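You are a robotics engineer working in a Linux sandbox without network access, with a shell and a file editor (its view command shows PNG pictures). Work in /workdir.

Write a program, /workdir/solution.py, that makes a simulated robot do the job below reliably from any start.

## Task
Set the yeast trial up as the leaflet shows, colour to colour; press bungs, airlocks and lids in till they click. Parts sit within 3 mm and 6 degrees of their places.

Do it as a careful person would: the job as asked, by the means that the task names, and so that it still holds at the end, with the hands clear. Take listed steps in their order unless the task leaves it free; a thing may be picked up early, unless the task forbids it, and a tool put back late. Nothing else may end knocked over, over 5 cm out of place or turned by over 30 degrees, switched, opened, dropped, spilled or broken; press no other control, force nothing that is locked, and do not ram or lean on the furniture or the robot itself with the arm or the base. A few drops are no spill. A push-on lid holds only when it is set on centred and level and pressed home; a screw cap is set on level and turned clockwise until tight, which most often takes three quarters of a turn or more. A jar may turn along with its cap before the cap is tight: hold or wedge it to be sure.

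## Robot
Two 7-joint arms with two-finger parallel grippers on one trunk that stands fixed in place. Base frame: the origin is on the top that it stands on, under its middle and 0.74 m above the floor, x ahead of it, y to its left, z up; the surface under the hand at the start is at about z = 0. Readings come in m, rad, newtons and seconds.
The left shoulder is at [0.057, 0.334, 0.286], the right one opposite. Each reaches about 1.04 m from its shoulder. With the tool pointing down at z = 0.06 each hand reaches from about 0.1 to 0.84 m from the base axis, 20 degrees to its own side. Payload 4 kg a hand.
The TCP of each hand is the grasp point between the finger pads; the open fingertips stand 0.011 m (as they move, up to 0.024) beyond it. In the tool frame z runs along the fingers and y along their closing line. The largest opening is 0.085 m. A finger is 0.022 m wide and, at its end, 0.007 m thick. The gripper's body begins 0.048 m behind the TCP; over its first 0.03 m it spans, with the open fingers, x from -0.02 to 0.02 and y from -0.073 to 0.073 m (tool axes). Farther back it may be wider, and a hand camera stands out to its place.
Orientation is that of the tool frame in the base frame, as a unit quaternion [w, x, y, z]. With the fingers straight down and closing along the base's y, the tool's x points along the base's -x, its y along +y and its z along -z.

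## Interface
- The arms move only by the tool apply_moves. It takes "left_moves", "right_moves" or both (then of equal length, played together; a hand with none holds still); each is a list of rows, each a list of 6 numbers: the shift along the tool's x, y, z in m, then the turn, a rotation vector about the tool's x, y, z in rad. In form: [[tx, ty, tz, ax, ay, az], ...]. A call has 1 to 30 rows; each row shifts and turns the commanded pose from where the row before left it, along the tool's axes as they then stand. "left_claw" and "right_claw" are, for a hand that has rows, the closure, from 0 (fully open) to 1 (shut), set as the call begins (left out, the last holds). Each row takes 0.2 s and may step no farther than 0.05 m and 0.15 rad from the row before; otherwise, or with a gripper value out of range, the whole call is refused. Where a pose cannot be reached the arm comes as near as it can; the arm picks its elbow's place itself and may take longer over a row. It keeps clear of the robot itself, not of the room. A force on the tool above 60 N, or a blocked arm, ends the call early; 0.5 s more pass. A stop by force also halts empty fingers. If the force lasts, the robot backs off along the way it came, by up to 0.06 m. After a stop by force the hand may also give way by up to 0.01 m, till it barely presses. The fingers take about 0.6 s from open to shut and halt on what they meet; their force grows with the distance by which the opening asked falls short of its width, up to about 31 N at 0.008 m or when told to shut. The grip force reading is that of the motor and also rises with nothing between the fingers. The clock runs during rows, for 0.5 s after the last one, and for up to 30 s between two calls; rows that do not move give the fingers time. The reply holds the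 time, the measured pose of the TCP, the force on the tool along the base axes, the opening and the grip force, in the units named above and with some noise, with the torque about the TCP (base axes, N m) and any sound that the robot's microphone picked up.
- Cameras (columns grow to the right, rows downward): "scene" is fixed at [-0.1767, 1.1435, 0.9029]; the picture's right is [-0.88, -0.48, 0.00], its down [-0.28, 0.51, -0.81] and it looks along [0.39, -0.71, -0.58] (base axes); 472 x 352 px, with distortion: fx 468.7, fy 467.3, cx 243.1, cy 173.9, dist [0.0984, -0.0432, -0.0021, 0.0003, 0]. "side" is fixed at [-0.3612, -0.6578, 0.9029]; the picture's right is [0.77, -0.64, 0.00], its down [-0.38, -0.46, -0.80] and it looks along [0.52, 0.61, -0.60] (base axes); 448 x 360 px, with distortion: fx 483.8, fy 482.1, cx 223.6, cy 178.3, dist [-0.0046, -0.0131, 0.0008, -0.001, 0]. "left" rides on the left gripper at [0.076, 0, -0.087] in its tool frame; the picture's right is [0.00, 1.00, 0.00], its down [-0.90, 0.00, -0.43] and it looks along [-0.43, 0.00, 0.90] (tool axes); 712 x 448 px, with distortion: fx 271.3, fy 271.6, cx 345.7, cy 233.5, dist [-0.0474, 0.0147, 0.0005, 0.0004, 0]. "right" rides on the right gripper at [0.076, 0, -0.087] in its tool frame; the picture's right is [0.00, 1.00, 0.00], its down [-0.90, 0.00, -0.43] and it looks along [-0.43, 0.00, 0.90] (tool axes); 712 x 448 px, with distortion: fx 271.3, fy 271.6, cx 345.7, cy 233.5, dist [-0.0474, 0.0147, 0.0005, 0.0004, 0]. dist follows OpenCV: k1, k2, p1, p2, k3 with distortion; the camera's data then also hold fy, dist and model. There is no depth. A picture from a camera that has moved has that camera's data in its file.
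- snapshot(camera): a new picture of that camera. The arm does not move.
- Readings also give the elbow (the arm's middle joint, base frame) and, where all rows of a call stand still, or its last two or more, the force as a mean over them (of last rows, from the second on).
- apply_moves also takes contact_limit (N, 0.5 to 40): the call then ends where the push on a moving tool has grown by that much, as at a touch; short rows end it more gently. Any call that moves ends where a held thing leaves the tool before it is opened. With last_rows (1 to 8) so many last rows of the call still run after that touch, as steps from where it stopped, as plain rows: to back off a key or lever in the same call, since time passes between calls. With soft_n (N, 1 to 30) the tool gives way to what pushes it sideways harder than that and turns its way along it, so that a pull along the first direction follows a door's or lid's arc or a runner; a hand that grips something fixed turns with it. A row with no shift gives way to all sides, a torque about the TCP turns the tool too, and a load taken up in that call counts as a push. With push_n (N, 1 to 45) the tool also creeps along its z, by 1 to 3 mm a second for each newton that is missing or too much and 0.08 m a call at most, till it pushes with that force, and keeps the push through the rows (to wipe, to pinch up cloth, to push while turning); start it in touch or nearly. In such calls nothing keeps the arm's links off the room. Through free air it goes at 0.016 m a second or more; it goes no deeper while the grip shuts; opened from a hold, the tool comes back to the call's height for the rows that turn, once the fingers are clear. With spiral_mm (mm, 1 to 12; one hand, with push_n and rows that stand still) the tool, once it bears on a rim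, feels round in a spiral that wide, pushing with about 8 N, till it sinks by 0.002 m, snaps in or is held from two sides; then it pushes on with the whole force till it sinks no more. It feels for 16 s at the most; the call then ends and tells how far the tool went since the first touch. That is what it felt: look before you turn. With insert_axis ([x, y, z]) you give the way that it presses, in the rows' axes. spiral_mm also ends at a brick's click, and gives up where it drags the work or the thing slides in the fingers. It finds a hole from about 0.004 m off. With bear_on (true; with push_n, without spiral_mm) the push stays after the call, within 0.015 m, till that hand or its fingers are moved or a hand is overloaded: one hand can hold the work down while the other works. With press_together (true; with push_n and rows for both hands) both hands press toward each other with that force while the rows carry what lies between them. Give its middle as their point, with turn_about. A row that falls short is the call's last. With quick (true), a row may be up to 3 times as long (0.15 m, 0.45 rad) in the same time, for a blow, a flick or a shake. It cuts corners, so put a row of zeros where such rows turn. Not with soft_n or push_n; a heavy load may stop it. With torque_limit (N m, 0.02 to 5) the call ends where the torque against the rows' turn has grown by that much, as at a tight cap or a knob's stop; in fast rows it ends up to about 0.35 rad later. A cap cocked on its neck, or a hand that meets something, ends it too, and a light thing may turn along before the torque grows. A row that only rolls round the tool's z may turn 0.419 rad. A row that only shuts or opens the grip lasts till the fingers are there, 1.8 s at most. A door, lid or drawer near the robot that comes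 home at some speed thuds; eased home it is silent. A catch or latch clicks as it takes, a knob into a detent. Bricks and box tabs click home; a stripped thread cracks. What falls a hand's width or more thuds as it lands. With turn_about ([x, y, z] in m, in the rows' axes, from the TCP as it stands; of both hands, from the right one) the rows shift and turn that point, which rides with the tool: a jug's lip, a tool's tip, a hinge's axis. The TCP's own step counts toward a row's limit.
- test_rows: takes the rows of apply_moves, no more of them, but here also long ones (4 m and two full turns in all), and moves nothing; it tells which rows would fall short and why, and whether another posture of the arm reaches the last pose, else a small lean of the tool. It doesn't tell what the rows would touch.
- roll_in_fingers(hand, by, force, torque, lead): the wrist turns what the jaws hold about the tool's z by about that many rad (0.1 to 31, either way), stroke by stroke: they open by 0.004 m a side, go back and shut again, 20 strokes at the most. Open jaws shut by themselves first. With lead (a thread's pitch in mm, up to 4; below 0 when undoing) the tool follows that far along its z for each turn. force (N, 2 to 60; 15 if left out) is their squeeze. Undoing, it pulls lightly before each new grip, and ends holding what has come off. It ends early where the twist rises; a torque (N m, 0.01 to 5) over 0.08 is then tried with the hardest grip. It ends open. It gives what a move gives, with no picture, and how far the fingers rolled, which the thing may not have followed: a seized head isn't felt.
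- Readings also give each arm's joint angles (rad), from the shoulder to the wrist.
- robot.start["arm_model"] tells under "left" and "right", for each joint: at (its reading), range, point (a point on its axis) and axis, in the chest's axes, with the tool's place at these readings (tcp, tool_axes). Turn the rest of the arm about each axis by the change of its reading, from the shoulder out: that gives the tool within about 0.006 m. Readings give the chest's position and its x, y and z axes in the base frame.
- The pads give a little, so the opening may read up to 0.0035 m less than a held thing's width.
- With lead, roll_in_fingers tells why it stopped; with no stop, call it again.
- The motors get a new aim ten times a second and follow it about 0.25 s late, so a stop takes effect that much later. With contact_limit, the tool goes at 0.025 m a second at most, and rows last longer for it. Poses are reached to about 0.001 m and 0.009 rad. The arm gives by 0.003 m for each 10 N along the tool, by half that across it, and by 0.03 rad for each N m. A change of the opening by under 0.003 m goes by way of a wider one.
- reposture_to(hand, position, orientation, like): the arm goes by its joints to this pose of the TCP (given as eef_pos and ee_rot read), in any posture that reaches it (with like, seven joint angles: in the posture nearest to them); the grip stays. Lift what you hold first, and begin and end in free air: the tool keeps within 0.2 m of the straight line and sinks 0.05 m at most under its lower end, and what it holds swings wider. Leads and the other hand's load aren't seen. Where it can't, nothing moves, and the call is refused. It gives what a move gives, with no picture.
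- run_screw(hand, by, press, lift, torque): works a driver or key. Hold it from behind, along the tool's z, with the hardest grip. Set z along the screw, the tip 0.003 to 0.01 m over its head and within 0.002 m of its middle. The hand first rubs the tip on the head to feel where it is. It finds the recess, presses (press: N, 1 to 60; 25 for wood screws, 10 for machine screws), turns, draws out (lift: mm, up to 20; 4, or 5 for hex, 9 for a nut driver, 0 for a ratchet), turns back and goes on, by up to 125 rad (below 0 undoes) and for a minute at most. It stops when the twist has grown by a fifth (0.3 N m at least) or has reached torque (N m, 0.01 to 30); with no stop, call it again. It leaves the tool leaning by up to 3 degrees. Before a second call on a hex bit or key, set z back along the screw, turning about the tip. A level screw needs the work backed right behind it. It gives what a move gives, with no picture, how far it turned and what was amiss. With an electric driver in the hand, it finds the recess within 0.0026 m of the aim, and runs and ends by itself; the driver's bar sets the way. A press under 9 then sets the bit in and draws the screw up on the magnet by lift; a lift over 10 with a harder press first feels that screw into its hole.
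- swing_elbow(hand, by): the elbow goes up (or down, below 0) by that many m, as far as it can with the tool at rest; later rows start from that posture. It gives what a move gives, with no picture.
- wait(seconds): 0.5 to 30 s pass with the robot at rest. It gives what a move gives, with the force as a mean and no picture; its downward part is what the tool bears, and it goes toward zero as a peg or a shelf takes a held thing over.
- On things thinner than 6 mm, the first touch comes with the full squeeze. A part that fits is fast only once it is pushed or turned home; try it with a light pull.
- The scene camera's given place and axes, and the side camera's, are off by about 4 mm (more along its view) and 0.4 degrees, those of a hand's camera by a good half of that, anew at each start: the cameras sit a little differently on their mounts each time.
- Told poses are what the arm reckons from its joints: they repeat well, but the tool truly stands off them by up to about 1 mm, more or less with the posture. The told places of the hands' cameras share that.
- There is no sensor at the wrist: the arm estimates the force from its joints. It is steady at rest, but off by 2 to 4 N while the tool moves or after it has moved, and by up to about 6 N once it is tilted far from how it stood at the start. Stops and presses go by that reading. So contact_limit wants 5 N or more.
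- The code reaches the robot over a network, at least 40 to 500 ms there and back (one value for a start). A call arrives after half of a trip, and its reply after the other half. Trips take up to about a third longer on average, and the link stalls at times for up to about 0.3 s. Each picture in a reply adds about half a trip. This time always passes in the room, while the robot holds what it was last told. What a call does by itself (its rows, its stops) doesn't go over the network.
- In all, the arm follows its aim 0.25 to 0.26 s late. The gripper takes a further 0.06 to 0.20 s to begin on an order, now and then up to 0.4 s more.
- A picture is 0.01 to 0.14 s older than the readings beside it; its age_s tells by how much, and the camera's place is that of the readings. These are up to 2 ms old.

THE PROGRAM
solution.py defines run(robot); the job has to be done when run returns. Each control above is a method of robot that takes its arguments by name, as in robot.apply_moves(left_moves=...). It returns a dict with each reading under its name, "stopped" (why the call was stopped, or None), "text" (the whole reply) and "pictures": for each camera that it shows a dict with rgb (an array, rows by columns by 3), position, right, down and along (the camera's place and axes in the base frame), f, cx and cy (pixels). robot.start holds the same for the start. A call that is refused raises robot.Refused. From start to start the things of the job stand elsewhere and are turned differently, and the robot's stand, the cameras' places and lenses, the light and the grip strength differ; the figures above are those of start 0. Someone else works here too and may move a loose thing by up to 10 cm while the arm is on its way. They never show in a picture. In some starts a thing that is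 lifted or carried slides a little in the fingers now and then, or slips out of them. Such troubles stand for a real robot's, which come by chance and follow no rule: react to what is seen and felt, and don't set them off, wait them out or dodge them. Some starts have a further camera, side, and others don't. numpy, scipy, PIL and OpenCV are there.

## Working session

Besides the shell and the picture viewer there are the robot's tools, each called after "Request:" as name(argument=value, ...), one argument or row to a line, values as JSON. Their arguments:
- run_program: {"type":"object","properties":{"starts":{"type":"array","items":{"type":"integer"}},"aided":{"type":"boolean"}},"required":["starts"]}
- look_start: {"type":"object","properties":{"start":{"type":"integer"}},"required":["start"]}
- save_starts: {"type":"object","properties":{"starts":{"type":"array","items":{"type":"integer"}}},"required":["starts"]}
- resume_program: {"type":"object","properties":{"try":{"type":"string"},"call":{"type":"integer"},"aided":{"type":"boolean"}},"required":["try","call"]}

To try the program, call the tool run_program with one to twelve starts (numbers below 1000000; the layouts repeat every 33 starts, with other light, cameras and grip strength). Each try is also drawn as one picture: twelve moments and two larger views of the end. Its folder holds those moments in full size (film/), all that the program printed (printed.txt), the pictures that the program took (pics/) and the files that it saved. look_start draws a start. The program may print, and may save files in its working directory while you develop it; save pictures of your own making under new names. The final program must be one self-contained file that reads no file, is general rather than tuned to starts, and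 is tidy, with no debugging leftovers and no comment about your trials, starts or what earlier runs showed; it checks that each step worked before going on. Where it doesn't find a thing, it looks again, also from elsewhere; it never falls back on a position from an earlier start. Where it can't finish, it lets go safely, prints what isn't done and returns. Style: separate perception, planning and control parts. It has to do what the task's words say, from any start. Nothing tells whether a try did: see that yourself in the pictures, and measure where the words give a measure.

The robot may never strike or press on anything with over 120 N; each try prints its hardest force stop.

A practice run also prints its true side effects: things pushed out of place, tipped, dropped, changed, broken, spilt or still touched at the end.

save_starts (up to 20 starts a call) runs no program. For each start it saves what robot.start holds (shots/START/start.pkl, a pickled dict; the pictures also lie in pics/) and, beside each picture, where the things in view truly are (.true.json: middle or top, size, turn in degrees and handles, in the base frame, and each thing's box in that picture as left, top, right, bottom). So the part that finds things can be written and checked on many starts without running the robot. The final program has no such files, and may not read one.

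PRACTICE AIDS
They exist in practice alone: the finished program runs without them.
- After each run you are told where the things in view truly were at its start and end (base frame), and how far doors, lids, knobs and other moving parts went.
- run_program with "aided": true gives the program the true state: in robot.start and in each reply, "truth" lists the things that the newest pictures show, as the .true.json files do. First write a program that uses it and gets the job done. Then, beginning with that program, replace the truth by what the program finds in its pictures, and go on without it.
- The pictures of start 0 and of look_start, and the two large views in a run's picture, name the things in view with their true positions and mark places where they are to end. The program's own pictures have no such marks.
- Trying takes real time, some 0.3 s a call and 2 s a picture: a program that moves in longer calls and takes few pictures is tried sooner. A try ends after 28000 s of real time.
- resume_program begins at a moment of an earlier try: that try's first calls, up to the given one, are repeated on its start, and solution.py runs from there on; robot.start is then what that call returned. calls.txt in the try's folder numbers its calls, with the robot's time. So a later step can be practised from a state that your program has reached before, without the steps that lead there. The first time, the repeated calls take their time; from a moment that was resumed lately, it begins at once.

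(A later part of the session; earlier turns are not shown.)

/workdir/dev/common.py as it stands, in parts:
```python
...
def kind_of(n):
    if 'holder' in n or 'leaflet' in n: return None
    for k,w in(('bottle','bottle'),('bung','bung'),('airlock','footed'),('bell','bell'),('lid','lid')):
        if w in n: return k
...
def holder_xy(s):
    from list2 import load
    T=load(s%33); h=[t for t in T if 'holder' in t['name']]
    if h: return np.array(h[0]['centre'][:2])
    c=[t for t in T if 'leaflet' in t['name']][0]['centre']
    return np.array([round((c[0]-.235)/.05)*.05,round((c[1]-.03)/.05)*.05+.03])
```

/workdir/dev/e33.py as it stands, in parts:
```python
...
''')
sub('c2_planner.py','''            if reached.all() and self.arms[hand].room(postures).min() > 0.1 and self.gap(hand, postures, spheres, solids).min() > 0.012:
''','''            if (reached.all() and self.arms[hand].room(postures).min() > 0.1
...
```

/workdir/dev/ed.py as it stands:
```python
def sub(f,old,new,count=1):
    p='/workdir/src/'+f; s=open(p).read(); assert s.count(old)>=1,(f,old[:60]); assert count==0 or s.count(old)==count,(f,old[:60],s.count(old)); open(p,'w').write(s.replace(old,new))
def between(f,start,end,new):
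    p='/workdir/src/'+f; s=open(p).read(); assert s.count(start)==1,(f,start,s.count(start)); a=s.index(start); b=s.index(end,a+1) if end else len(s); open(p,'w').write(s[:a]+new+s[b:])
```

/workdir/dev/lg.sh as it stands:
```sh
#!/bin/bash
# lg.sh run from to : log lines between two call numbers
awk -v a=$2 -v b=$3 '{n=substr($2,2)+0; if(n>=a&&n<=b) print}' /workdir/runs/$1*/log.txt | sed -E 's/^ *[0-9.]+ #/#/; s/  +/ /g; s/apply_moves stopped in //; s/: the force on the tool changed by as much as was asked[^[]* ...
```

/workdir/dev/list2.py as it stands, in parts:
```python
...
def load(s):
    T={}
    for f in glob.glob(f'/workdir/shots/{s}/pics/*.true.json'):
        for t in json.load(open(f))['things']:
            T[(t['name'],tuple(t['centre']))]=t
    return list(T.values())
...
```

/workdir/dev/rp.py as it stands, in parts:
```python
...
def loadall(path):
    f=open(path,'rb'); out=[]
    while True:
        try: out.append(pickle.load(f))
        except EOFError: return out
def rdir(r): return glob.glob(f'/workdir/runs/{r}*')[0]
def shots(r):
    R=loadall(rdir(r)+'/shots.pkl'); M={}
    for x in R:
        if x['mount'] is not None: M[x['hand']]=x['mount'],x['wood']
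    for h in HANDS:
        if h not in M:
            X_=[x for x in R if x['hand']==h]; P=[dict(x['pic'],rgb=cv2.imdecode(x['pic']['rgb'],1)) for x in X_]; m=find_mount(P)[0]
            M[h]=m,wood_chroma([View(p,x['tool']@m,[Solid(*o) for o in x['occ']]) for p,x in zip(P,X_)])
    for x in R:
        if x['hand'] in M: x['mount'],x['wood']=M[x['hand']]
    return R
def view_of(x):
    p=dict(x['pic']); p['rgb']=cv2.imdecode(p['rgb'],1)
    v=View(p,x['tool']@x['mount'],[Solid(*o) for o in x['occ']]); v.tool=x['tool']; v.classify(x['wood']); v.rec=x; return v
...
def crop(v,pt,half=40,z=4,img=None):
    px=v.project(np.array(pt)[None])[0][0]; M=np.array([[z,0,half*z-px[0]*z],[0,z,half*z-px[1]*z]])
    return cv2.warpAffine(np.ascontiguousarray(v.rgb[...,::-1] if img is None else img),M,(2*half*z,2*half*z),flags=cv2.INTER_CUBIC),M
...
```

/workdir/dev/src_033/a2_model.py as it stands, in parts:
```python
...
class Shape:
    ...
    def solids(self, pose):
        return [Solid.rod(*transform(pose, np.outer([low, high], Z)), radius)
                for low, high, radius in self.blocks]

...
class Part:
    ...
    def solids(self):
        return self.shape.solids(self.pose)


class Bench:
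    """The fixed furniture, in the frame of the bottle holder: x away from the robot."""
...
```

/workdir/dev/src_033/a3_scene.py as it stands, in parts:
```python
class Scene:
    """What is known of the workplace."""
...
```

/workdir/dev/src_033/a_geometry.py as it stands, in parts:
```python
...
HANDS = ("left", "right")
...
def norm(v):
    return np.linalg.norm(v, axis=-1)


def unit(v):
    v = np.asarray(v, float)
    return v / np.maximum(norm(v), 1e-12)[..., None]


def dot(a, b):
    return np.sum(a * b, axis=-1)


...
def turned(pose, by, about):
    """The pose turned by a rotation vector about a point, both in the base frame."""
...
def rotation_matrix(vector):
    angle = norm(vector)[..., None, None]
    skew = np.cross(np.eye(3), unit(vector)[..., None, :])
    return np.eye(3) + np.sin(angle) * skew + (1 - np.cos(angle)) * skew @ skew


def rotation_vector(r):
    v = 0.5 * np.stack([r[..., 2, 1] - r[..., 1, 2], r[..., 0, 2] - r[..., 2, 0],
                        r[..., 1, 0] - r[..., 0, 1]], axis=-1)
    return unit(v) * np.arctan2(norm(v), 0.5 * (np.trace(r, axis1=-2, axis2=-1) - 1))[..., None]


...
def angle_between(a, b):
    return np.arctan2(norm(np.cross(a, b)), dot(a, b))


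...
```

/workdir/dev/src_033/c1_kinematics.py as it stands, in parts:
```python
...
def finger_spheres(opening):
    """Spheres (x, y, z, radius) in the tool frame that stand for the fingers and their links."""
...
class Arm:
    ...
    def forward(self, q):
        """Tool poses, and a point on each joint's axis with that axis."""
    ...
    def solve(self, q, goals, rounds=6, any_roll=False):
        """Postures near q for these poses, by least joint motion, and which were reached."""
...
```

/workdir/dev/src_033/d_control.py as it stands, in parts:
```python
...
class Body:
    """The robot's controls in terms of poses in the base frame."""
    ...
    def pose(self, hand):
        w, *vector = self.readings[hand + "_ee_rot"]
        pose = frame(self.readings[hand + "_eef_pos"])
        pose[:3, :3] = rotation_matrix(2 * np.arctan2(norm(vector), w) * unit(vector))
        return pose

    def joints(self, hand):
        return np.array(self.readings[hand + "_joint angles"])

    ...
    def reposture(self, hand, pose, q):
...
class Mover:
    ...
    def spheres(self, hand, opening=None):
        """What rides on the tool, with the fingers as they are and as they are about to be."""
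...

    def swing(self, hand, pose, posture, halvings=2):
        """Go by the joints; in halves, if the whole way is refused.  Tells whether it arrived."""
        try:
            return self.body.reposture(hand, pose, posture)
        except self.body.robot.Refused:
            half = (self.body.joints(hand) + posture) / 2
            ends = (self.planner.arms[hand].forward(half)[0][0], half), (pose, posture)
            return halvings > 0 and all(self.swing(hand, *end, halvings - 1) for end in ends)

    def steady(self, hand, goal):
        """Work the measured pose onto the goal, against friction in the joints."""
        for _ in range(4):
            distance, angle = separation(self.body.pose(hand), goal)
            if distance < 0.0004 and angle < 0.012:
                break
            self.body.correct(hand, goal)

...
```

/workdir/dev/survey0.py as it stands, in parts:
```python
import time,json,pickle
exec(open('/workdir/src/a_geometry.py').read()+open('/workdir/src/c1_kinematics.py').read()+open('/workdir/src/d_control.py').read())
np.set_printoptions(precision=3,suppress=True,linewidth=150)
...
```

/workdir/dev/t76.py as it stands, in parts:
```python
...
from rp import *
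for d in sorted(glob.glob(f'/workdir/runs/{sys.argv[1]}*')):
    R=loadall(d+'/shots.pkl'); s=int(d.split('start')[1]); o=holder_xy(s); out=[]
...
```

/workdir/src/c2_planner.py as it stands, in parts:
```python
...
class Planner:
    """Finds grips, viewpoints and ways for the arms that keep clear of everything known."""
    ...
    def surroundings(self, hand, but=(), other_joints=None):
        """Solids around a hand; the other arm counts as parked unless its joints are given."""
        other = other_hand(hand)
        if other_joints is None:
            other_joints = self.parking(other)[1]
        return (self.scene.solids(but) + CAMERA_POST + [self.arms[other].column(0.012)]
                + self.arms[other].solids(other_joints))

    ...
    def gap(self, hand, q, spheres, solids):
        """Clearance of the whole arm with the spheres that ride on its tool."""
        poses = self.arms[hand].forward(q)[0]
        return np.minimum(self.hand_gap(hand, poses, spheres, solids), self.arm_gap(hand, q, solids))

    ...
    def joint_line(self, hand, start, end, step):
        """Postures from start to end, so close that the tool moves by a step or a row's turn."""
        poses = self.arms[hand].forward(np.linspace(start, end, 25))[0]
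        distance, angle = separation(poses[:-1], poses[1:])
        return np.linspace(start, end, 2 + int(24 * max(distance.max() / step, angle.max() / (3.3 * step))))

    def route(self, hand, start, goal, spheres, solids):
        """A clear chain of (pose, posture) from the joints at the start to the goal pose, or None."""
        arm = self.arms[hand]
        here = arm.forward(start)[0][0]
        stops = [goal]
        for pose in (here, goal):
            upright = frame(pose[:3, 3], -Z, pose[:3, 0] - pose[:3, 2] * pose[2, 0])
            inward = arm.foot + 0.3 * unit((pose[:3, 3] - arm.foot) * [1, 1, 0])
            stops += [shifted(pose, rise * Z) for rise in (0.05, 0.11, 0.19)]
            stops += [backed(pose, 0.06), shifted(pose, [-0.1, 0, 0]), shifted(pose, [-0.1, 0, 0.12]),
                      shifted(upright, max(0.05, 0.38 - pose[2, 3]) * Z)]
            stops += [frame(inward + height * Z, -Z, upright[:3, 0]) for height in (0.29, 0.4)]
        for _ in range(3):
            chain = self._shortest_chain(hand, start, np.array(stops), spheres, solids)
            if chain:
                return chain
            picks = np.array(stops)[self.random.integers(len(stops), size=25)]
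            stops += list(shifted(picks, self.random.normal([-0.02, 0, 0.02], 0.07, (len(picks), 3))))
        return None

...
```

View /tmp/s2.png

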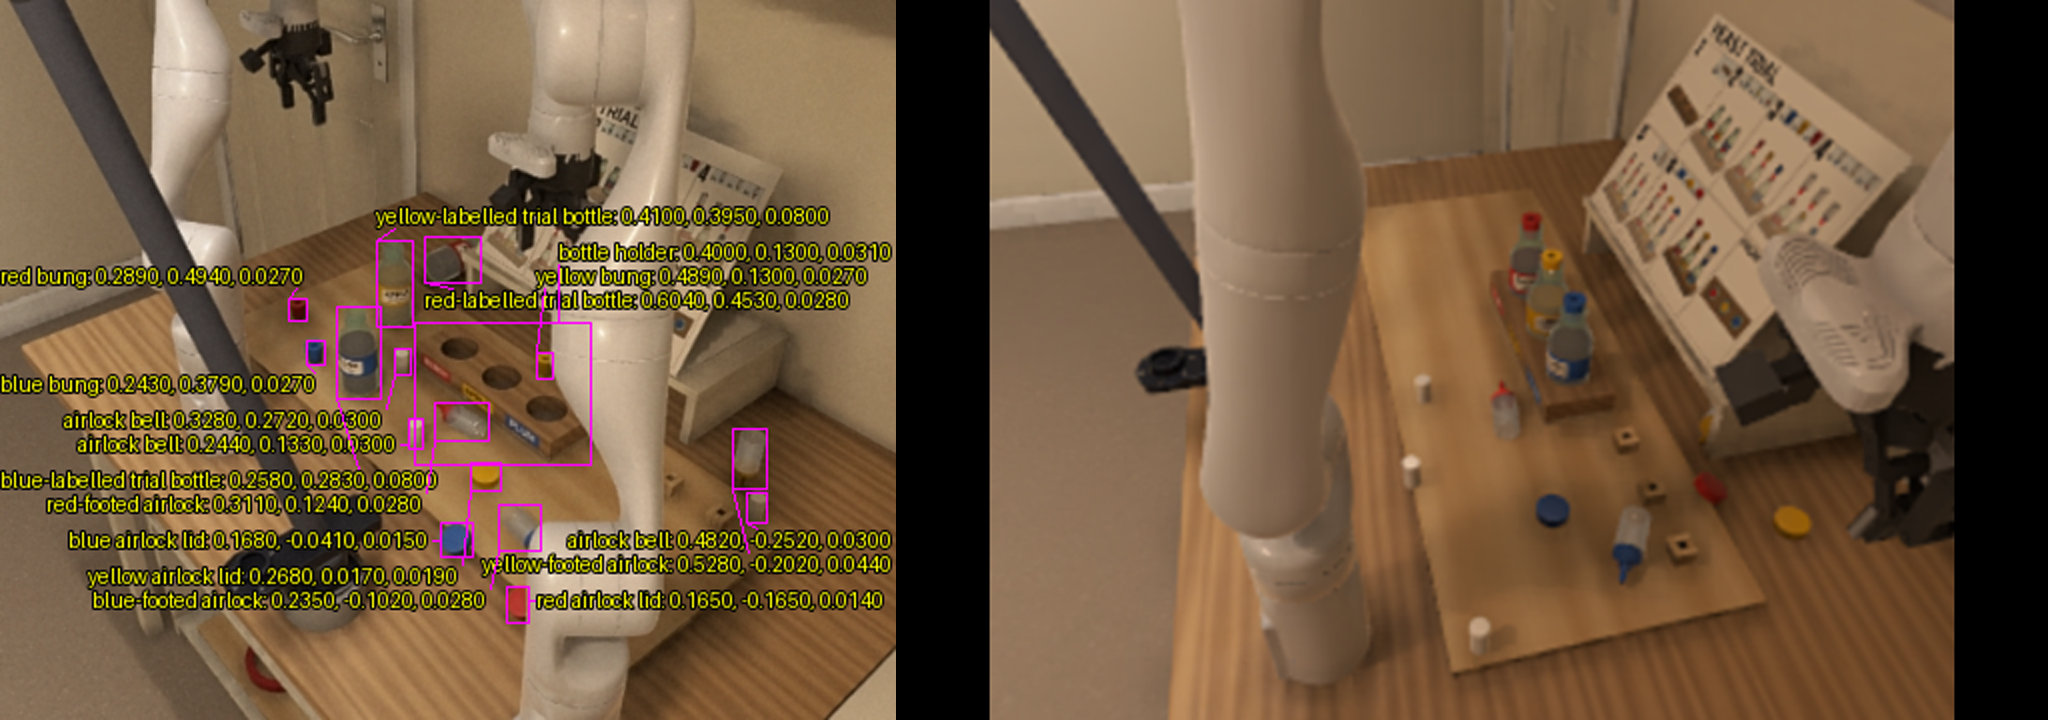

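```bash
cd /workdir/dev; export OPENBLAS_NUM_THREADS=1; cat > t86.py <<'EOF'
from rp import *
d='/workdir/runs/038_start47'
st=pickle.load(open(sorted(glob.glob(d+'/state*.pkl'))[0],'rb')); arms={h:Arm(st['model'],h) for h in HANDS}
C={c[0]:c for c in loadall(d+'/calls.pkl')}
h='right'; q0=np.array(C[345][3][h+'_joint angles']); q1=np.array(C[347][3][h+'_joint angles']); L=np.array(C[347][2]['like'])
print(q0,L.round(3),q1,C[345][3]['time_s'],C[347][3]['time_s'],C[347][3]['text'][:200])
P=arms[h].forward(np.linspace(q0,L,11))[0]
print(np.c_[P[:,:3,3],P[:,:3,2]].round(3)); S=arms[h].forward(q1)[0][0]; print(S[:3,3].round(3),S[:3,2].round(3))
EOF
python t86.py; W=150 ./lg.sh 038_start47 340 350; grep -c REFUSED ../runs/038*/log.txt; grep -h REFUSED ../runs/0*/log.txt | sed 's/.*REFUSED//' | sort | uniq -c
```

```text
[-0.351  0.606 -0.099  1.911 -0.464  0.97   2.438] [ 0.899  0.421 -0.626  2.073  1.264  1.453  0.671] [ 0.192  0.145 -0.316  2.4    0.422  0.602  1.494] 603.5 608.1 time_s: 608.1
left_eef_pos: [0.21, 0.5895, 0.381]
left_ee_rot: [0.0, 0.868, 0.496, 0.0]
left_wrist_force: [0.0, -0.4, 0.8]
left_moment: [0.04, 0.08, -0.1]
left_gripper_width: 0.0508
left_gripper_force
[[ 0.421 -0.299  0.109 -0.145  0.474 -0.868]
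 [ 0.376 -0.269  0.112 -0.314  0.352 -0.882]
 [ 0.337 -0.257  0.115 -0.424  0.172 -0.889]
 [ 0.312 -0.258  0.122 -0.454 -0.041 -0.89 ]
 [ 0.303 -0.264  0.131 -0.399 -0.255 -0.881]
 [ 0.311 -0.267  0.145 -0.262 -0.439 -0.859]
 [ 0.33  -0.258  0.162 -0.058 -0.564 -0.824]
 [ 0.356 -0.234  0.185  0.185 -0.609 -0.771]
 [ 0.379 -0.191  0.214  0.437 -0.563 -0.701]
 [ 0.391 -0.131  0.247  0.664 -0.429 -0.612]
 [ 0.384 -0.059  0.287  0.834 -0.223 -0.505]]
[ 0.306 -0.267  0.14 ] [ 0.128 -0.144 -0.981]
#341 refit b-airlock True err[0.3,-0.2,-0.1] tilt90/90
#344 grip 31.7
#346 hand b-airlock s0.74 d [0.7,-0.1,1.2] -0.4deg err[-0.5,0.6,-0.4] tilt89/90
#347 STOPPED reposture_to stopped (right hand): the held thing left the tool; the commanded pose is now the measured [306,-267,140.6] F [-1,-1,-1] q [
#347 reposture right False
#347 SETBACK the arm was stopped on its way []
../runs/038_start213/log.txt:1
../runs/038_start251/log.txt:0
../runs/038_start26/log.txt:0
../runs/038_start29/log.txt:0
../runs/038_start42/log.txt:0
../runs/038_start47/log.txt:1
../runs/038_start48/log.txt:1
../runs/038_start59/log.txt:2
../runs/038_start60/log.txt:0
../runs/038_start61/log.txt:2
../runs/038_start62/log.txt:0
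../runs/038_start77/log.txt:2
     27  reposture_to it found no way there; nothing moved
```

```bash
cd /workdir/dev; export OPENBLAS_NUM_THREADS=1; cat >> t86.py <<'EOF'
print('up in tool along line'); print(P[:,2,:3].round(3)); print('actual',S[2,:3].round(3))
Pf=arms[h].forward(np.linspace(q0,L,101))[0]
i=norm(Pf[:,:3,3]-S[:3,3]).argmin(); print(i,norm(Pf[i,:3,3]-S[:3,3]), 'rot from line',rotation_vector(S[:3,:3]@Pf[i,:3,:3].T).round(3))
a,b=P[0,2,:3],P[-1,2,:3]
for f in (.44,.47,.5): print(f,unit((1-f)*a+f*b).round(3))
EOF
python t86.py | tail -17
```

```text
up in tool along line
[[ 0.496 -0.011 -0.868]
 [ 0.448 -0.15  -0.882]
 [ 0.362 -0.279 -0.889]
 [ 0.242 -0.387 -0.89 ]
 [ 0.091 -0.465 -0.881]
 [-0.084 -0.504 -0.859]
 [-0.272 -0.498 -0.824]
 [-0.458 -0.441 -0.771]
 [-0.629 -0.335 -0.701]
 [-0.769 -0.184 -0.612]
 [-0.863  0.002 -0.505]]
actual [-0.193 -0.009 -0.981]
47 0.0010928501192251012 rot from line [ 0.258 -0.466 -0.009]
0.44 [-0.143 -0.008 -0.99 ]
0.47 [-0.201 -0.007 -0.98 ]
0.5 [-0.259 -0.007 -0.966]
```

```bash
cd /workdir/dev; export OPENBLAS_NUM_THREADS=1; grep -n "^def turned" -A12 ../src/a_geometry.py; grep -n "^def angle_between" -A5 ../src/a_geometry.py;  grep -n "^def line" -A12 ../src/a_geometry.py; cat > t87.py <<'EOF'
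from rp import *
def levelled(poses):
    ups=(poses[:,:3,:3]@unit(np.linspace(poses[0,2,:3],poses[-1,2,:3],len(poses)))[...,None])[...,0]
    turn=unit(np.cross(ups,Z))*angle_between(ups,Z)[:,None]
    out=poses.copy(); out[:,:3,:3]=rotation_matrix(turn)@poses[:,:3,:3]; return out,norm(turn).max()
tot=0
for d in sorted(glob.glob('/workdir/runs/03[28]_*')+glob.glob('/workdir/runs/02[5-7]_*')):
    S=sorted(glob.glob(d+'/state*.pkl'),key=lambda s:int(s.split('state')[1][:-4]))
    if not S or not os.path.exists(d+'/calls.pkl'): continue
    S=[pickle.load(open(s,'rb')) for s in S]; arms={h:Arm(S[0]['model'],h) for h in HANDS}
    C=loadall(d+'/calls.pkl')
    for (n0,_,_,r0),(n,name,k,r) in zip(C,C[1:]):
        st=[s for s in S if s['n']<n]
        if name!='reposture_to' or not st: continue
        st=st[-1]; sc=Scene(); sc.bench=Bench(st['bench']); sc.parts=[Part(*p) for p in st['parts'] if p[3]]; pl=Planner(arms,sc)
        h=k['hand']; q0=np.array(r0[h+'_joint angles']); q1=np.array(k['like']); Q=np.linspace(q0,q1,40)
        P,dev=levelled(arms[h].forward(Q)[0]); Q2=arms[h].solve(Q,P)[0]
        sp=np.vstack([HAND_SPHERES,finger_spheres(r0[h+'_gripper_width'])]); sol=sc.solids()+CAMERA_POST
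        g1,g2=pl.gap(h,Q,sp,sol),pl.gap(h,Q2,sp,sol); tot+=1
        if (g2<np.minimum(.012,g1-.004)).any(): print(d[-12:],n,f'dev{dev:.2f} line {g1.min():.3f} level {g2.min():.3f}','held' if r0[h+'_gripper_force']>10 else 'empty','POP'*('pop' in r['text']))
print(tot)
EOF
python t87.py
```

```text
79:def turned(pose, by, about):
80-    """The pose turned by a rotation vector about a point, both in the base frame."""
81-    rotation = rotation_matrix(by)
82-    out = np.array(pose)
83-    out[..., :3, :3] = rotation @ pose[..., :3, :3]
84-    out[..., :3, 3] = about + (rotation @ (pose[..., :3, 3] - about)[..., None])[..., 0]
85-    return out
86-
87-
88-def spins(count):
89-    """Evenly spaced turns about the z axis."""
90-    return frame(np.zeros(3), Z, heading(np.arange(count) * 2 * np.pi / count))
91-
111:def angle_between(a, b):
112-    return np.arctan2(norm(np.cross(a, b)), dot(a, b))
113-
114-
115-def motion(old, new, point):
116-    """The least motion that takes a point on the z axis of one pose, and that axis, to the other's."""
122:def line(a, b, step, turn=0.14):
123-    """Poses on the straight way from a (left out) to b."""
124-    distance, angle = separation(a, b)
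125-    count = int(max(1, np.ceil(distance / step), np.ceil(angle / turn)))
126-    share = np.arange(1, count + 1)[:, None] / count
127-    spin = rotation_vector(a[:3, :3].T @ b[:3, :3])
128-    poses = np.tile(a, (count, 1, 1))
129-    poses[:, :3, :3] = a[:3, :3] @ rotation_matrix(share * spin)
130-    poses[:, :3, 3] += share * (b[:3, 3] - a[:3, 3])
131-    return poses
132-
133-
134-@dataclass
/025_start55 76 dev0.89 line 0.030 level 0.004 empty 
/026_start71 122 dev0.24 line 0.030 level 0.005 empty 
/026_start74 46 dev0.15 line 0.021 level -0.009 empty 
/026_start86 384 dev0.64 line 0.015 level -0.006 held 
/026_start94 248 dev0.91 line 0.030 level 0.007 held 
/026_start94 327 dev0.77 line 0.028 level -0.079 empty 
027_start104 386 dev0.66 line 0.030 level 0.007 empty 
027_start120 385 dev0.36 line 0.027 level 0.005 empty 
027_start127 244 dev0.92 line 0.030 level 0.004 held 
027_start127 326 dev0.90 line 0.030 level -0.070 empty 
027_start127 513 dev0.15 line 0.027 level 0.006 empty 
032_start186 448 dev0.55 line 0.021 level -0.031 empty 
038_start213 457 dev0.53 line 0.029 level -0.016 held POP
038_start251 31 dev0.20 line 0.030 level -0.003 empty 
/038_start47 465 dev0.59 line 0.030 level -0.023 empty 
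/038_start48 477 dev0.52 line 0.030 level -0.015 held POP
/038_start61 344 dev0.62 line 0.024 level 0.003 empty 
/038_start61 348 dev0.63 line 0.017 level -0.051 empty 
/038_start61 396 dev0.60 line 0.018 level -0.041 empty 
/038_start61 467 dev0.55 line 0.014 level -0.034 empty 
681
```

```bash
cd /workdir/dev; export OPENBLAS_NUM_THREADS=1; python - <<'EOF'
from ed import *
sub('c2_planner.py', '''    def route(self, hand, start, goal, spheres, solids):''', '''    def swings_clear(self, hand, start, end, spheres, solids):
        """Whether the arm may go by its joints in one call.  It would leave the planned way where
        that strays far from the straight line, and to make the tilt of a load change evenly."""
        arm, path = self.arms[hand], self.joint_line(hand, start, end, 0.015)
        poses = arm.forward(path)[0]
        points, even = poses[:, :3, 3], np.linspace(poses[0], poses[-1], len(poses))
        if norm(points - even[:, :3, 3]).max() > 0.19 or points[:, 2].min() < even[:, 2, 3].min() - 0.045:
            return False
        ups = dot(poses[:, :3, :3], even[:, None, 2, :3])
        levelled = turned(poses, unit(np.cross(ups, Z)) * angle_between(ups, Z)[:, None], points)
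        planned, real = (self.gap(hand, q, spheres, solids) for q in (path, arm.solve(path, levelled)[0]))
        return np.all(real > np.minimum(0.02, planned - 0.003))

    def route(self, hand, start, goal, spheres, solids):''')
between('d_control.py', '    def swing(self, hand, pose, posture, halvings=2):', '    def steady(', '''    def swing(self, hand, pose, posture, halvings=3):
        """Go by the joints; in halves, if the whole way is unsafe or refused.  Tells whether it arrived."""
        start = self.body.joints(hand)
        if not halvings or self.planner.swings_clear(hand, start, posture, self.spheres(hand), self.surroundings(hand)):
            with contextlib.suppress(self.body.robot.Refused):
                return self.body.reposture(hand, pose, posture)
        half = (start + posture) / 2
        ends = (self.planner.arms[hand].forward(half)[0][0], half), (pose, posture)
        return halvings > 0 and all(self.swing(hand, *end, halvings - 1) for end in ends)

''')
EOF
sed -n 1,32p ../src/a_geometry.py; grep -h AGAIN ../runs/0*/log.txt | awk '{print substr($4,3),$5}' | sort | uniq -c
cat > t88.py <<'EOF'
from rp import *
import re
for d in sorted(glob.glob(f'/workdir/runs/{sys.argv[1]}*')):
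    L=open(d+'/log.txt').read().splitlines(); R=loadall(d+'/shots.pkl'); s=int(d.split('start')[1]); o=holder_xy(s)
    for i,l in enumerate(L):
        if 'insert --bell True' not in l: continue
        j=max(k for k in range(i) if '== --bell' in L[k]); head=L[j].split()
        vec=lambda t,key:np.array(eval(re.search(key+r' ?(\[[^]]*\])',t).group(1)))
        hl=[t for t in L[j:i] if ' hand --bell' in t][-1]; sl=[t for t in L[j:i] if ' stack ' in t][-1]
        n=int(l.split()[1][1:]); col=head[6]; h=o+[0,(1-COLOURS.index(col))*.092]; A=None; fin=None
        for x in R:
            T={kind_of(t['name']):t for t in x['truth'] or [] if norm(h-t['centre'][:2])<.02 and t['centre'][2]<.245}
            if 'airlock' in T: A=T['airlock']
            if x['n']>n and 'bell' in T and fin is None: fin=((np.array(T['bell']['centre'])-A['centre'])[:2]*1000).round()
        if 'err' not in hl or 'err' not in sl: continue
        pred=(vec(sl,'err')-vec(hl,'err')+vec(l,'off'))[:2]
        print(s,head[4][0],col[0],head[8],head[9],'hand',vec(hl,'err')[:2],hl.split()[-1],'stack',vec(sl,'err')[:2],sl.split()[-1],'off',vec(l,'off')[:2],'pred',pred.round(1),'FIN',fin,'***'*int(fin is not None and norm(fin)>1.9))
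EOF
python t88.py 038
```

```text
"""Set up the yeast trial: bottles, bungs, airlocks, bells and lids, colour to colour.

The file has five parts: geometry and the model of the workplace, perception,
planning, control, and the job itself.  Lengths are in metres and poses are
4 x 4 matrices in the base frame.  A part's frame has its origin at the end that
points down in the finished trial, and its z axis points to the other end.
"""
import functools
import heapq
import itertools
from dataclasses import dataclass, field, replace

import cv2
import numpy as np

# =============================================================================
# Geometry
# =============================================================================

X, Y, Z = np.eye(3)
GOLDEN_ANGLE = np.pi * (3 - np.sqrt(5))
HANDS = ("left", "right")


def other_hand(hand):
    return HANDS[1 - HANDS.index(hand)]


def norm(v):
    return np.linalg.norm(v, axis=-1)


     11 airlock False
      9 bung False
     53 bung True
      2 lid False
213 r y phi0 h50 hand [0.4 0.2] tilt0/0 stack [0.2 1. ] tilt0/0 off [-0.2  0.3] pred [-0.4  1.1] FIN [1. 1.] 
213 l r phi-0 h50 hand [-0.3 -0.4] tilt0/0 stack [0.4 0.4] tilt0/0 off [0.3 0.7] pred [1.  1.5] FIN [0. 1.] 
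213 l b phi15 h52 hand [ 0.1 -0.1] tilt0/0 stack [-0.4 -0.8] tilt0/0 off [-0.2  0.1] pred [-0.7 -0.6] FIN [ 0. -1.] 
251 l y phi0 h50 hand [0.1 0.4] tilt0/2 stack [0.6 0.6] tilt1/0 off [-0.6  0.9] pred [-0.1  1.1] FIN [-1.  2.] ***
251 l r phi-0 h50 hand [1.  0.5] tilt0/1 stack [0.8 0.8] tilt1/0 off [0.  0.1] pred [-0.2  0.4] FIN [-1.  0.] 
251 l b phi0 h50 hand [ 1.2 -0.5] tilt0/0 stack [1.  0.3] tilt0/0 off [0.1 0.1] pred [-0.1  0.9] FIN [0. 1.] 
26 l y phi-0 h50 hand [ 0.6 -1.1] tilt0/1 stack [ 0.3 -0.4] tilt0/0 off [ 0.4 -1. ] pred [ 0.1 -0.3] FIN [0. 0.] 
26 l r phi0 h50 hand [ 0.2 -0.2] tilt0/0 stack [ 0.5 -0.3] tilt0/0 off [-0.  -0.3] pred [ 0.3 -0.4] FIN [0. 0.] 
26 l b phi0 h50 hand [-0.  -1.1] tilt0/0 stack [ 0.3 -0.8] tilt0/0 off [ 0.1 -0.2] pred [0.4 0.1] FIN [ 0. -1.] 
29 l y phi0 h50 hand [ 0.5 -0.5] tilt0/2 stack [ 0.9 -0.8] tilt1/0 off [0.1 0.8] pred [0.5 0.5] FIN [0. 0.] 
29 r r phi0 h50 hand [-1.6 -0.6] tilt0/0 stack [-1.1  1. ] tilt0/0 off [-0.4 -0.7] pred [0.1 0.9] FIN [-1.  0.] 
29 r b phi15 h52 hand [-0.3 -0.4] tilt0/1 stack [-0.3  0. ] tilt0/0 off [-0.1  0.3] pred [-0.1  0.7] FIN [0. 1.] 
42 l y phi-0 h50 hand [-0.6 -0.7] tilt0/1 stack [-0.1 -0.3] tilt0/0 off [-0.1 -0.3] pred [0.4 0.1] FIN [ 0. -1.] 
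42 l r phi-0 h50 hand [-0.2 -0.2] tilt0/0 stack [ 1.1 -0.2] tilt1/0 off [0.1 0.1] pred [1.4 0.1] FIN [ 1. -1.] 
42 r b phi-0 h50 hand [-0.3  0.6] tilt0/0 stack [-0.6  0.5] tilt0/0 off [0.2 0.2] pred [-0.1  0.1] FIN [0. 0.] 
47 r y phi15 h52 hand [-0.3  0.2] tilt0/0 stack [-0.9  1.1] tilt0/0 off [-0.  -0.3] pred [-0.6  0.6] FIN [0. 1.] 
47 r r phi0 h50 hand [0.2 0.8] tilt0/0 stack [0.3 0.5] tilt1/0 off [-0.7 -0.6] pred [-0.6 -0.9] FIN [-1.  0.] 
47 r b phi0 h50 hand [-0.2  1. ] tilt0/0 stack [-0.   0.7] tilt0/0 off [0.  0.1] pred [ 0.2 -0.2] FIN [0. 1.] 
48 r y phi0 h50 hand [0.8 1. ] tilt0/1 stack [1.3 1. ] tilt1/0 off [-0.2  0. ] pred [0.3 0. ] FIN [-1.  0.] 
48 l r phi-0 h50 hand [0.9 1.1] tilt0/0 stack [1.1 0.5] tilt1/0 off [0.2 0.7] pred [0.4 0.1] FIN [0. 2.] ***
48 l b phi15 h52 hand [ 0.2 -1.4] tilt0/0 stack [-0.3 -0.3] tilt0/0 off [0.3 0.6] pred [-0.2  1.7] FIN [1. 1.] 
59 l y phi-0 h50 hand [ 0.6 -0.6] tilt0/0 stack [ 0.2 -0.3] tilt0/0 off [0.7 0.5] pred [0.3 0.8] FIN [-3.  2.] ***
59 l r phi0 h50 hand [ 1.1 -0.9] tilt0/1 stack [0.7 0.6] tilt1/0 off [0.1 0.4] pred [-0.3  1.9] FIN [-1.  2.] ***
59 l b phi0 h50 hand [0.3 0.4] tilt0/1 stack [0.2 0.3] tilt1/0 off [-0.3  0.4] pred [-0.4  0.3] FIN [0. 0.] 
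60 l y phi15 h52 hand [ 0.1 -0.2] tilt0/1 stack [ 0.5 -0.5] tilt0/0 off [-0.2  0.7] pred [0.2 0.4] FIN [0. 0.] 
60 l r phi0 h50 hand [ 0.4 -0.4] tilt0/0 stack [ 0.9 -0.7] tilt1/0 off [-0.6 -0.4] pred [-0.1 -0.7] FIN [-1.  0.] 
60 l b phi0 h50 hand [ 0.1 -0.9] tilt0/0 stack [ 0.1 -1. ] tilt1/0 off [ 0.1 -0. ] pred [ 0.1 -0.1] FIN [0. 0.] 
61 r y phi0 h50 hand [0.1 0.7] tilt0/1 stack [-0.7  1. ] tilt0/0 off [0.1 0.1] pred [-0.7  0.4] FIN [0. 0.] 
61 r r phi-0 h50 hand [0.  1.1] tilt0/0 stack [-0.4  1.4] tilt1/0 off [0.  0.1] pred [-0.4  0.4] FIN [0. 0.] 
61 r b phi0 h50 hand [-0.6  0.6] tilt0/0 stack [-0.3  0.9] tilt0/0 off [-0.2 -0. ] pred [0.1 0.3] FIN [-1.  0.] 
62 l y phi-0 h50 hand [-0.1  0.4] tilt0/1 stack [ 0.6 -0.2] tilt0/0 off [-0.5  0.3] pred [ 0.2 -0.3] FIN [0. 2.] ***
62 r r phi-0 h50 hand [-0.  -0.3] tilt0/0 stack [0.8 0.7] tilt0/0 off [-0.6  0.4] pred [0.2 1.4] FIN [ 1. -1.] 
62 r b phi15 h52 hand [0.6 0.5] tilt0/0 stack [0.8 0.7] tilt0/0 off [-0.5 -0.4] pred [-0.3 -0.2] FIN [-1.  0.] 
77 l y phi0 h50 hand [-0.2  0.1] tilt0/2 stack [ 0.6 -0.1] tilt1/0 off [-0.1  0.1] pred [ 0.7 -0.1] FIN [0. 0.] 
77 l r phi-0 h50 hand [-0.1 -0.4] tilt0/0 stack [ 0.6 -0.7] tilt0/0 off [-0.3 -0.6] pred [ 0.4 -0.9] FIN [-1.  0.] 
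77 r b phi15 h52 hand [-0.6 -0.9] tilt0/2 stack [0.2 0.9] tilt0/0 off [0.1 0. ] pred [0.9 1.8] FIN [1. 2.] ***
```

```bash
cd /workdir/dev; export OPENBLAS_NUM_THREADS=1; sed -i 's/^import functools$/import contextlib\nimport functools/' ../src/a_geometry.py; cat > t89.py <<'EOF'
from rp import *
import re
rows=[]
for d in sorted(sum((glob.glob(f'/workdir/runs/{a}*') for a in sys.argv[1:]),[])):
    if not os.path.exists(d+'/shots.pkl') or not os.path.exists(d+'/calls.pkl'): continue
    L=open(d+'/log.txt').read().splitlines(); R=loadall(d+'/shots.pkl'); s=int(d.split('start')[1]); o=holder_xy(s); C={c[0]:c for c in loadall(d+'/calls.pkl')}
    for i,l in enumerate(L):
        if 'insert --bell True' not in l: continue
        j=max(k for k in range(i) if '== --bell' in L[k]); head=L[j].split()
        vec=lambda t,key:np.array(eval(re.search(key+r' ?(\[[^]]*\])',t).group(1)))
        hl=[t for t in L[j:i] if ' hand --bell' in t][-1]; sl=[t for t in L[j:i] if ' stack ' in t][-1]
        n=int(l.split()[1][1:]); col=head[6]; h=o+[0,(1-COLOURS.index(col))*.092]; A=None; fin=None
        for x in R:
            T={kind_of(t['name']):t for t in x['truth'] or [] if norm(h-t['centre'][:2])<.02 and t['centre'][2]<.245}
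            if 'airlock' in T: A=T['airlock']
            if x['n']>n and 'bell' in T and fin is None: fin=((np.array(T['bell']['centre'])-A['centre'])[:2]*1000).round()
        if 'err' not in hl or 'err' not in sl or fin is None: continue
        pred=(vec(sl,'err')-vec(hl,'err')+vec(l,'off'))[:2]
        P=Body.pose(type('B',(),dict(readings=C[n][3]))(),head[4]); y=unit(P[:2,1]); Rm=np.array([[y[1],-y[0]],y])
        rows.append([s,head[4]=='left',float(head[8][3:]),int(hl.split('/')[-1]),*(Rm@pred),*(Rm@fin),*(Rm@(fin-pred)),*(Rm@vec(sl,'err')[:2]),*(Rm@vec(hl,'err')[:2]),*(Rm@vec(l,'off')[:2])])
A=np.array(rows,float); np.set_printoptions(precision=2,suppress=True,linewidth=200)
def st(m,name): print(name,m.sum(),'pred',A[m,4:6].mean(0),A[m,4:6].std(0),'fin',A[m,6:8].mean(0),A[m,6:8].std(0),'res',A[m,8:10].mean(0),A[m,8:10].std(0))
st(A[:,0]>=0,'all'); st(A[:,1]==1,'left'); st(A[:,1]==0,'right'); st(abs(A[:,2])<5,'phi0'); st(abs(A[:,2])>5,'phi15')
for t in (0,1,2,3): 
    if (A[:,3]==t).any(): st(A[:,3]==t,f'tilt{t}')
print('stack',A[:,10:12].mean(0),A[:,10:12].std(0),'hand',A[:,12:14].mean(0),A[:,12:14].std(0),'off',A[:,14:16].mean(0),A[:,14:16].std(0))
for k in (0,1):
    X_=np.c_[np.ones(len(A)),A[:,10+k],A[:,12+k],A[:,14+k]]; c=np.linalg.lstsq(X_,A[:,6+k],rcond=None)[0]; print('regr',k,c,(A[:,6+k]-X_@c).std())
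print(np.histogram(norm(A[:,6:8]),[0,.5,1.2,1.7,2.1,2.5,2.9,3.3,5])[0])
print(A[norm(A[:,6:8])>2.3][:,:10])
EOF
python t89.py 026 027 032 038
```

```text
all 130 pred [-0.15 -0.25] [0.78 0.59] fin [ 0.06 -0.13] [0.97 0.76] res [0.21 0.11] [1.06 0.68]
left 78 pred [-0.16 -0.28] [0.83 0.63] fin [ 0.07 -0.19] [1.1  0.81] res [0.23 0.09] [1.25 0.69]
right 52 pred [-0.14 -0.2 ] [0.7  0.53] fin [ 0.05 -0.05] [0.74 0.68] res [0.19 0.15] [0.69 0.67]
phi0 107 pred [-0.13 -0.28] [0.57 0.6 ] fin [ 0.23 -0.15] [0.79 0.73] res [0.35 0.13] [0.7  0.66]
phi15 23 pred [-0.28 -0.09] [1.38 0.5 ] fin [-0.73 -0.07] [1.29 0.92] res [-0.44  0.02] [1.89 0.79]
tilt0 70 pred [-0.01 -0.27] [0.82 0.59] fin [ 0.11 -0.21] [0.93 0.69] res [0.12 0.07] [1.24 0.7 ]
tilt1 53 pred [-0.29 -0.2 ] [0.61 0.61] fin [ 0.01 -0.05] [0.95 0.83] res [0.3  0.15] [0.82 0.67]
tilt2 7 pred [-0.53 -0.35] [1.09 0.43] fin [-0.07 -0.01] [1.38 0.81] res [0.46 0.33] [0.47 0.62]
stack [-0.55 -0.25] [0.52 0.52] hand [-0.35 -0.02] [0.57 0.51] off [ 0.04 -0.02] [0.39 0.41]
regr 0 [ 0.11  0.29 -0.24  0.62] 0.9233296912633464
regr 1 [ 0.05  0.71 -0.41  0.78] 0.6363435019908583
[37 53 24  4  9  0  1  2]
[[ 71.     1.   -60.     0.     4.4   -0.58  -3.86  -1.04  -8.26  -0.46]
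 [ 94.     1.    90.     1.    -0.4    0.3   -3.01   0.98  -2.6    0.68]
 [ 59.     1.    -0.     0.     0.14  -0.84   3.6   -0.23   3.46   0.61]]
```

```bash
cd /workdir/dev; export OPENBLAS_NUM_THREADS=1; grep -n "bell" ../runs/038_start59/log.txt | grep -v discover | head -14 | cut -c1-140; cat > t90.py <<'EOF'
from rp import *
d=rdir('038_start59'); L=open(d+'/log.txt').read().splitlines()
n=[int(l.split()[1][1:]) for l in L if 'insert --bell' in l][0]
for c in loadall(d+'/calls.pkl'):
    if n-10<=c[0]<=n+3:
        r=c[3]; print(c[0],len(c[2].get('left_moves',[])),c[2].get('left_claw'),r['time_s'],r['left_eef_pos'],r['left_ee_rot'],r['left_gripper_width'],r['left_gripper_force'],r['left_wrist_force'])
R=[x for x in shots('038_start59') if n-12<=x['n']<=n+5]
ims=[]
for x in R:
    v=view_of(x); print(x['n'],[(t['name'][:9],t['centre'],t['tilt']) for t in x['truth'] if abs(t['centre'][1]-.18)<.02 and t['centre'][2]>.17])
    ims.append(crop(v,[.35,.18,.235],70,3)[0])
cv2.imwrite('/tmp/s3.png',np.hstack(ims))
EOF
python t90.py
```

```text
187: 565.7 #370 == --bell left FIT yellow c0.1 phi-0 h50 lean0 w20/20 [430.8, -79.5, 30.0] cpu59
188: 586.8 #375   refit --bell True err[-0.6, -0.1, -0.0] tilt0/0
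189: 588.5 #377   refit --bell True err[-0.6, -0.4, -0.0] tilt0/0
191: 595.6 #382   hand --bell s0.50 d [0.1, -0.2, -0.5] -0.0deg err[-1.2, -0.1, 0.8] tilt0/1
192: 599.0 #384   hand --bell s0.45 d [0.0, -0.0, 0.1] -0.0deg err[1.2, -0.0, 0.9] tilt0/0
193: 600.2 #386   hand --bell s0.52 d [-0.0, -0.0, -0.0] -0.0deg err[1.4, -0.5, 0.2] tilt0/0
195: 601.4 #388   hand --bell s0.45 d [0.0, 0.0, 0.0] 0.0deg err[0.6, -0.6, 0.3] tilt0/0
199: 612.4 #399   insert --bell True off [0.7, 0.5, 0.4] F [1.0, -1.0, 3.0]
200: 616.9 #403   stack --bell 1 s0.56 top [347.5, 182.6, 221.7] err[0.6, 0.6, -0.3] tilt0/0
201: 616.9 #403 == --bell left FIT red c0.0 phi0 h50 lean0 w20/20 [141.3, -138.0, 30.0] cpu63
202: 623.4 #405   refit --bell True err[-0.0, 0.1, -0.0] tilt0/0
203: 625.0 #407   refit --bell True err[0.2, -0.3, -0.0] tilt0/0
205: 630.8 #412   hand --bell s0.53 d [0.1, 0.4, -0.5] -0.0deg err[0.4, -0.2, 0.6] tilt0/1
206: 635.3 #414   hand --bell s0.45 d [-0.0, 0.1, 0.1] -0.0deg err[0.8, 0.1, 0.4] tilt0/1
389 3 None 602.8 [0.3495, 0.1793, 0.2901] [0.001, 0.966, -0.26, 0.0] 0.0195 39.4 [0.0, -3.1, 0.8]
390 1 None 603.6 [0.3495, 0.1797, 0.2912] [0.002, 0.966, -0.259, -0.001] 0.0195 38.8 [0.7, -3.2, 1.3]
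391 1 None 604.4 [0.3495, 0.1797, 0.2912] [0.002, 0.966, -0.259, -0.001] 0.0195 39.0 [0.9, -3.2, 1.4]
392 1 None 605.2 [0.351, 0.1797, 0.291] [-0.002, 0.966, -0.26, 0.001] 0.0195 38.3 [0.6, -2.9, 1.4]
393 1 None 605.9 [0.3493, 0.1799, 0.2909] [0.002, 0.967, -0.255, -0.001] 0.0195 38.5 [0.7, -4.2, 0.7]
394 5 None 607.5 [0.3499, 0.1797, 0.2824] [0.002, 0.967, -0.255, -0.001] 0.0195 39.6 [0.8, -2.8, 1.9]
395 6 None 609.3 [0.3489, 0.1806, 0.2642] [0.001, 0.967, -0.255, -0.001] 0.0195 38.8 [0.7, -1.9, 3.2]
396 1 None 610.1 [0.35, 0.1786, 0.2663] [0.001, 0.966, -0.26, 0.0] 0.0195 39.1 [1.8, -2.3, 3.6]
397 1 None 610.9 [0.3501, 0.1802, 0.2642] [0.002, 0.966, -0.259, 0.0] 0.0195 38.9 [1.2, -2.3, 2.5]
398 1 None 611.6 [0.3502, 0.1784, 0.2655] [-0.002, 0.966, -0.26, 0.001] 0.0195 38.6 [0.0, -1.3, 2.7]
399 1 None 612.4 [0.3506, 0.1801, 0.2654] [0.0, 0.966, -0.259, -0.004] 0.0195 38.8 [0.6, -0.6, 3.1]
400 1 0.4764705882352942 613.6 [0.3497, 0.1806, 0.2648] [0.0, 0.966, -0.259, -0.004] 0.0445 0.0 [0.6, -1.5, 2.6]
401 4 None 615.0 [0.3499, 0.1799, 0.341] [0.0, 0.966, -0.259, -0.003] 0.0445 0.0 [0.8, -0.3, 1.1]
402 6 0.0 616.9 [0.2916, 0.1797, 0.2822] [0.002, 0.982, 0.0, 0.191] 0.085 0.1 [0.6, -1.9, 0.8]
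388 [('airlock b', [0.349, 0.181, 0.272], 0), ('yellow-fo', [0.35, 0.18, 0.193], 0), ('yeast tri', [0.577, 0.17, 0.233], 0)]
403 [('airlock b', [0.347, 0.182, 0.204], 0), ('yellow-fo', [0.35, 0.18, 0.193], 0)]
```

View /tmp/s3.png

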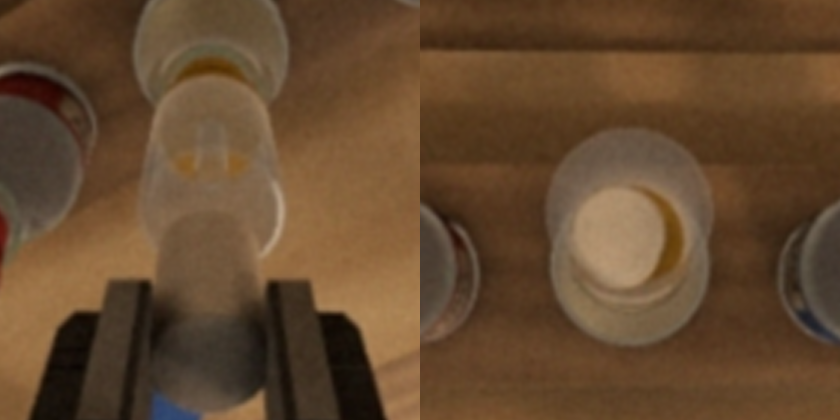

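```bash
cd /workdir/dev; export OPENBLAS_NUM_THREADS=1; python - <<'EOF'
s=open('t89.py').read()
s=s.replace("*(Rm@vec(l,'off')[:2])])","*(Rm@vec(l,'off')[:2]),*(Rm@(np.array(C[n+1][3][head[4]+'_eef_pos'])-P[:3,3])[:2]*1000),sum(1 for k in range(n,n-5,-1) if all(len(C[m][2][head[4]+'_moves'])==1 for m in range(k,n+1))),C[n][3][head[4]+'_gripper_force']])")
s=s[:s.index("def st(m")]+'''
A=A[(abs(A[:,2])<20)]
print(len(A),'move on release',A[:,16:18].mean(0),A[:,16:18].std(0))
for k in (0,1):
    X_=np.c_[np.ones(len(A)),A[:,10+k],A[:,12+k],A[:,14+k],A[:,16+k]]; c=np.linalg.lstsq(X_,A[:,6+k],rcond=None)[0]; print('regr',k,c,(A[:,6+k]-X_@c).std())
for c in range(5):
    m=A[:,18]==c
    if m.any(): print('corrections',c,m.sum(),'off rms',np.sqrt((A[m,14:16]**2).sum(1).mean()).round(2),'move rms',np.sqrt((A[m,16:18]**2).sum(1).mean()).round(2),'fin rms',np.sqrt((A[m,6:8]**2).sum(1).mean()).round(2))
print(A[norm(A[:,6:8])>1.9][:,[0,1,2,3,4,5,6,7,16,17,18,19]])
'''
open('t91.py','w').write(s)
EOF
python t91.py 026 027 032 038
```

```text
Traceback (most recent call last):
  File "/workdir/dev/t91.py", line 20, in <module>
    rows.append([s,head[4]=='left',float(head[8][3:]),int(hl.split('/')[-1]),*(Rm@pred),*(Rm@fin),*(Rm@(fin-pred)),*(Rm@vec(sl,'err')[:2]),*(Rm@vec(hl,'err')[:2]),*(Rm@vec(l,'off')[:2]),*(Rm@(np.array(C[n+1][3][head[4]+'_eef_pos'])-P[:3,3])[:2]*1000),sum(1 for k in range(n,n-5,-1) if all(len(C[m][2][head[4]+'_moves'])==1 for m in range(k,n+1))),C[n][3][head[4]+'_gripper_force']])
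                                                                                                                                                                                                                                                           ~~~^^^^^^^^^^^^^^^^^^^^^^^^^^^^^^^^^^^^^^^^^^^^^^^^^^^^^^^^^^^^^^^^^^^^^^^^^^^^^^^^^^^^^^^^^^^^
  File "/workdir/dev/t91.py", line 20, in <genexpr>
    rows.append([s,head[4]=='left',float(head[8][3:]),int(hl.split('/')[-1]),*(Rm@pred),*(Rm@fin),*(Rm@(fin-pred)),*(Rm@vec(sl,'err')[:2]),*(Rm@vec(hl,'err')[:2]),*(Rm@vec(l,'off')[:2]),*(Rm@(np.array(C[n+1][3][head[4]+'_eef_pos'])-P[:3,3])[:2]*1000),sum(1 for k in range(n,n-5,-1) if all(len(C[m][2][head[4]+'_moves'])==1 for m in range(k,n+1))),C[n][3][head[4]+'_gripper_force']])
                                                                                                                                                                                                                                                                                             ~~~^^^^^^^^^^^^^^^^^^^^^^^^^^^^^^^^^^^^^^^^^^^^^^^^^^^^^^^^^
  File "/workdir/dev/t91.py", line 20, in <genexpr>
    rows.append([s,head[4]=='left',float(head[8][3:]),int(hl.split('/')[-1]),*(Rm@pred),*(Rm@fin),*(Rm@(fin-pred)),*(Rm@vec(sl,'err')[:2]),*(Rm@vec(hl,'err')[:2]),*(Rm@vec(l,'off')[:2]),*(Rm@(np.array(C[n+1][3][head[4]+'_eef_pos'])-P[:3,3])[:2]*1000),sum(1 for k in range(n,n-5,-1) if all(len(C[m][2][head[4]+'_moves'])==1 for m in range(k,n+1))),C[n][3][head[4]+'_gripper_force']])
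                                                                                                                                                                                                                                                                                                     ~^^^
KeyError: 312
```

```bash
cd /workdir/dev; export OPENBLAS_NUM_THREADS=1; sed -i "s/if all(len(C\[m\]\[2\]\[head\[4\]+'_moves'\])==1 for/if all(m in C and len(C[m][2].get(head[4]+'_moves',[]))==1 for/" t91.py; python t91.py 026 027 032 038 2>&1 | cut -c1-200 | tail -30
```

```text
125 move on release [0.01 0.01] [0.25 0.18]
regr 0 [ 0.37  0.91 -0.61  1.16  1.25] 0.6056015270332238
regr 1 [ 0.01  0.67 -0.42  0.94  0.97] 0.5951205638142693
corrections 0 41 off rms 0.51 move rms 0.2 fin rms 1.14
corrections 1 11 off rms 0.26 move rms 0.15 fin rms 0.8
corrections 2 5 off rms 0.2 move rms 0.1 fin rms 0.89
corrections 3 6 off rms 0.27 move rms 0.1 fin rms 1.47
corrections 4 61 off rms 0.68 move rms 0.4 fin rms 1.17
[[ 74.     1.    15.     1.    -1.27  -0.28  -2.12   0.72  -0.78   0.36   0.    31.1 ]
 [ 79.     1.    -0.     0.    -1.34  -0.35  -2.12  -0.71   0.71  -0.28   0.    22.8 ]
 [103.     1.     0.     1.    -0.98  -1.5    1.    -1.73   0.12   0.19   4.    25.2 ]
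 [179.     1.     0.     1.    -0.61   0.46  -1.     1.73   0.05  -0.09   3.    22.  ]
 [185.     1.     0.     1.    -0.71   0.42   0.69   2.13  -0.07  -0.07   4.    31.8 ]
 [196.     0.    15.     0.     1.83  -0.9    0.45  -2.19  -0.08  -0.29   4.    31.6 ]
 [251.     1.     0.     2.     0.64  -0.9    1.87  -1.23  -0.09  -0.05   4.    29.9 ]
 [ 48.     1.    -0.     0.    -0.3   -0.29   1.    -1.73  -0.01   0.22   4.    35.9 ]
 [ 59.     1.    -0.     0.     0.14  -0.84   3.6   -0.23   1.03   0.02   4.    38.8 ]
 [ 59.     1.     0.     1.     0.78  -1.76   1.48  -1.67   0.     0.     3.    38.4 ]
 [ 62.     1.    -0.     1.    -0.35   0.07   1.42  -1.41   0.     0.     5.    30.9 ]
 [ 77.     0.    15.     2.    -1.91  -0.64  -2.12  -0.71   0.     0.     0.    31.2 ]]
```

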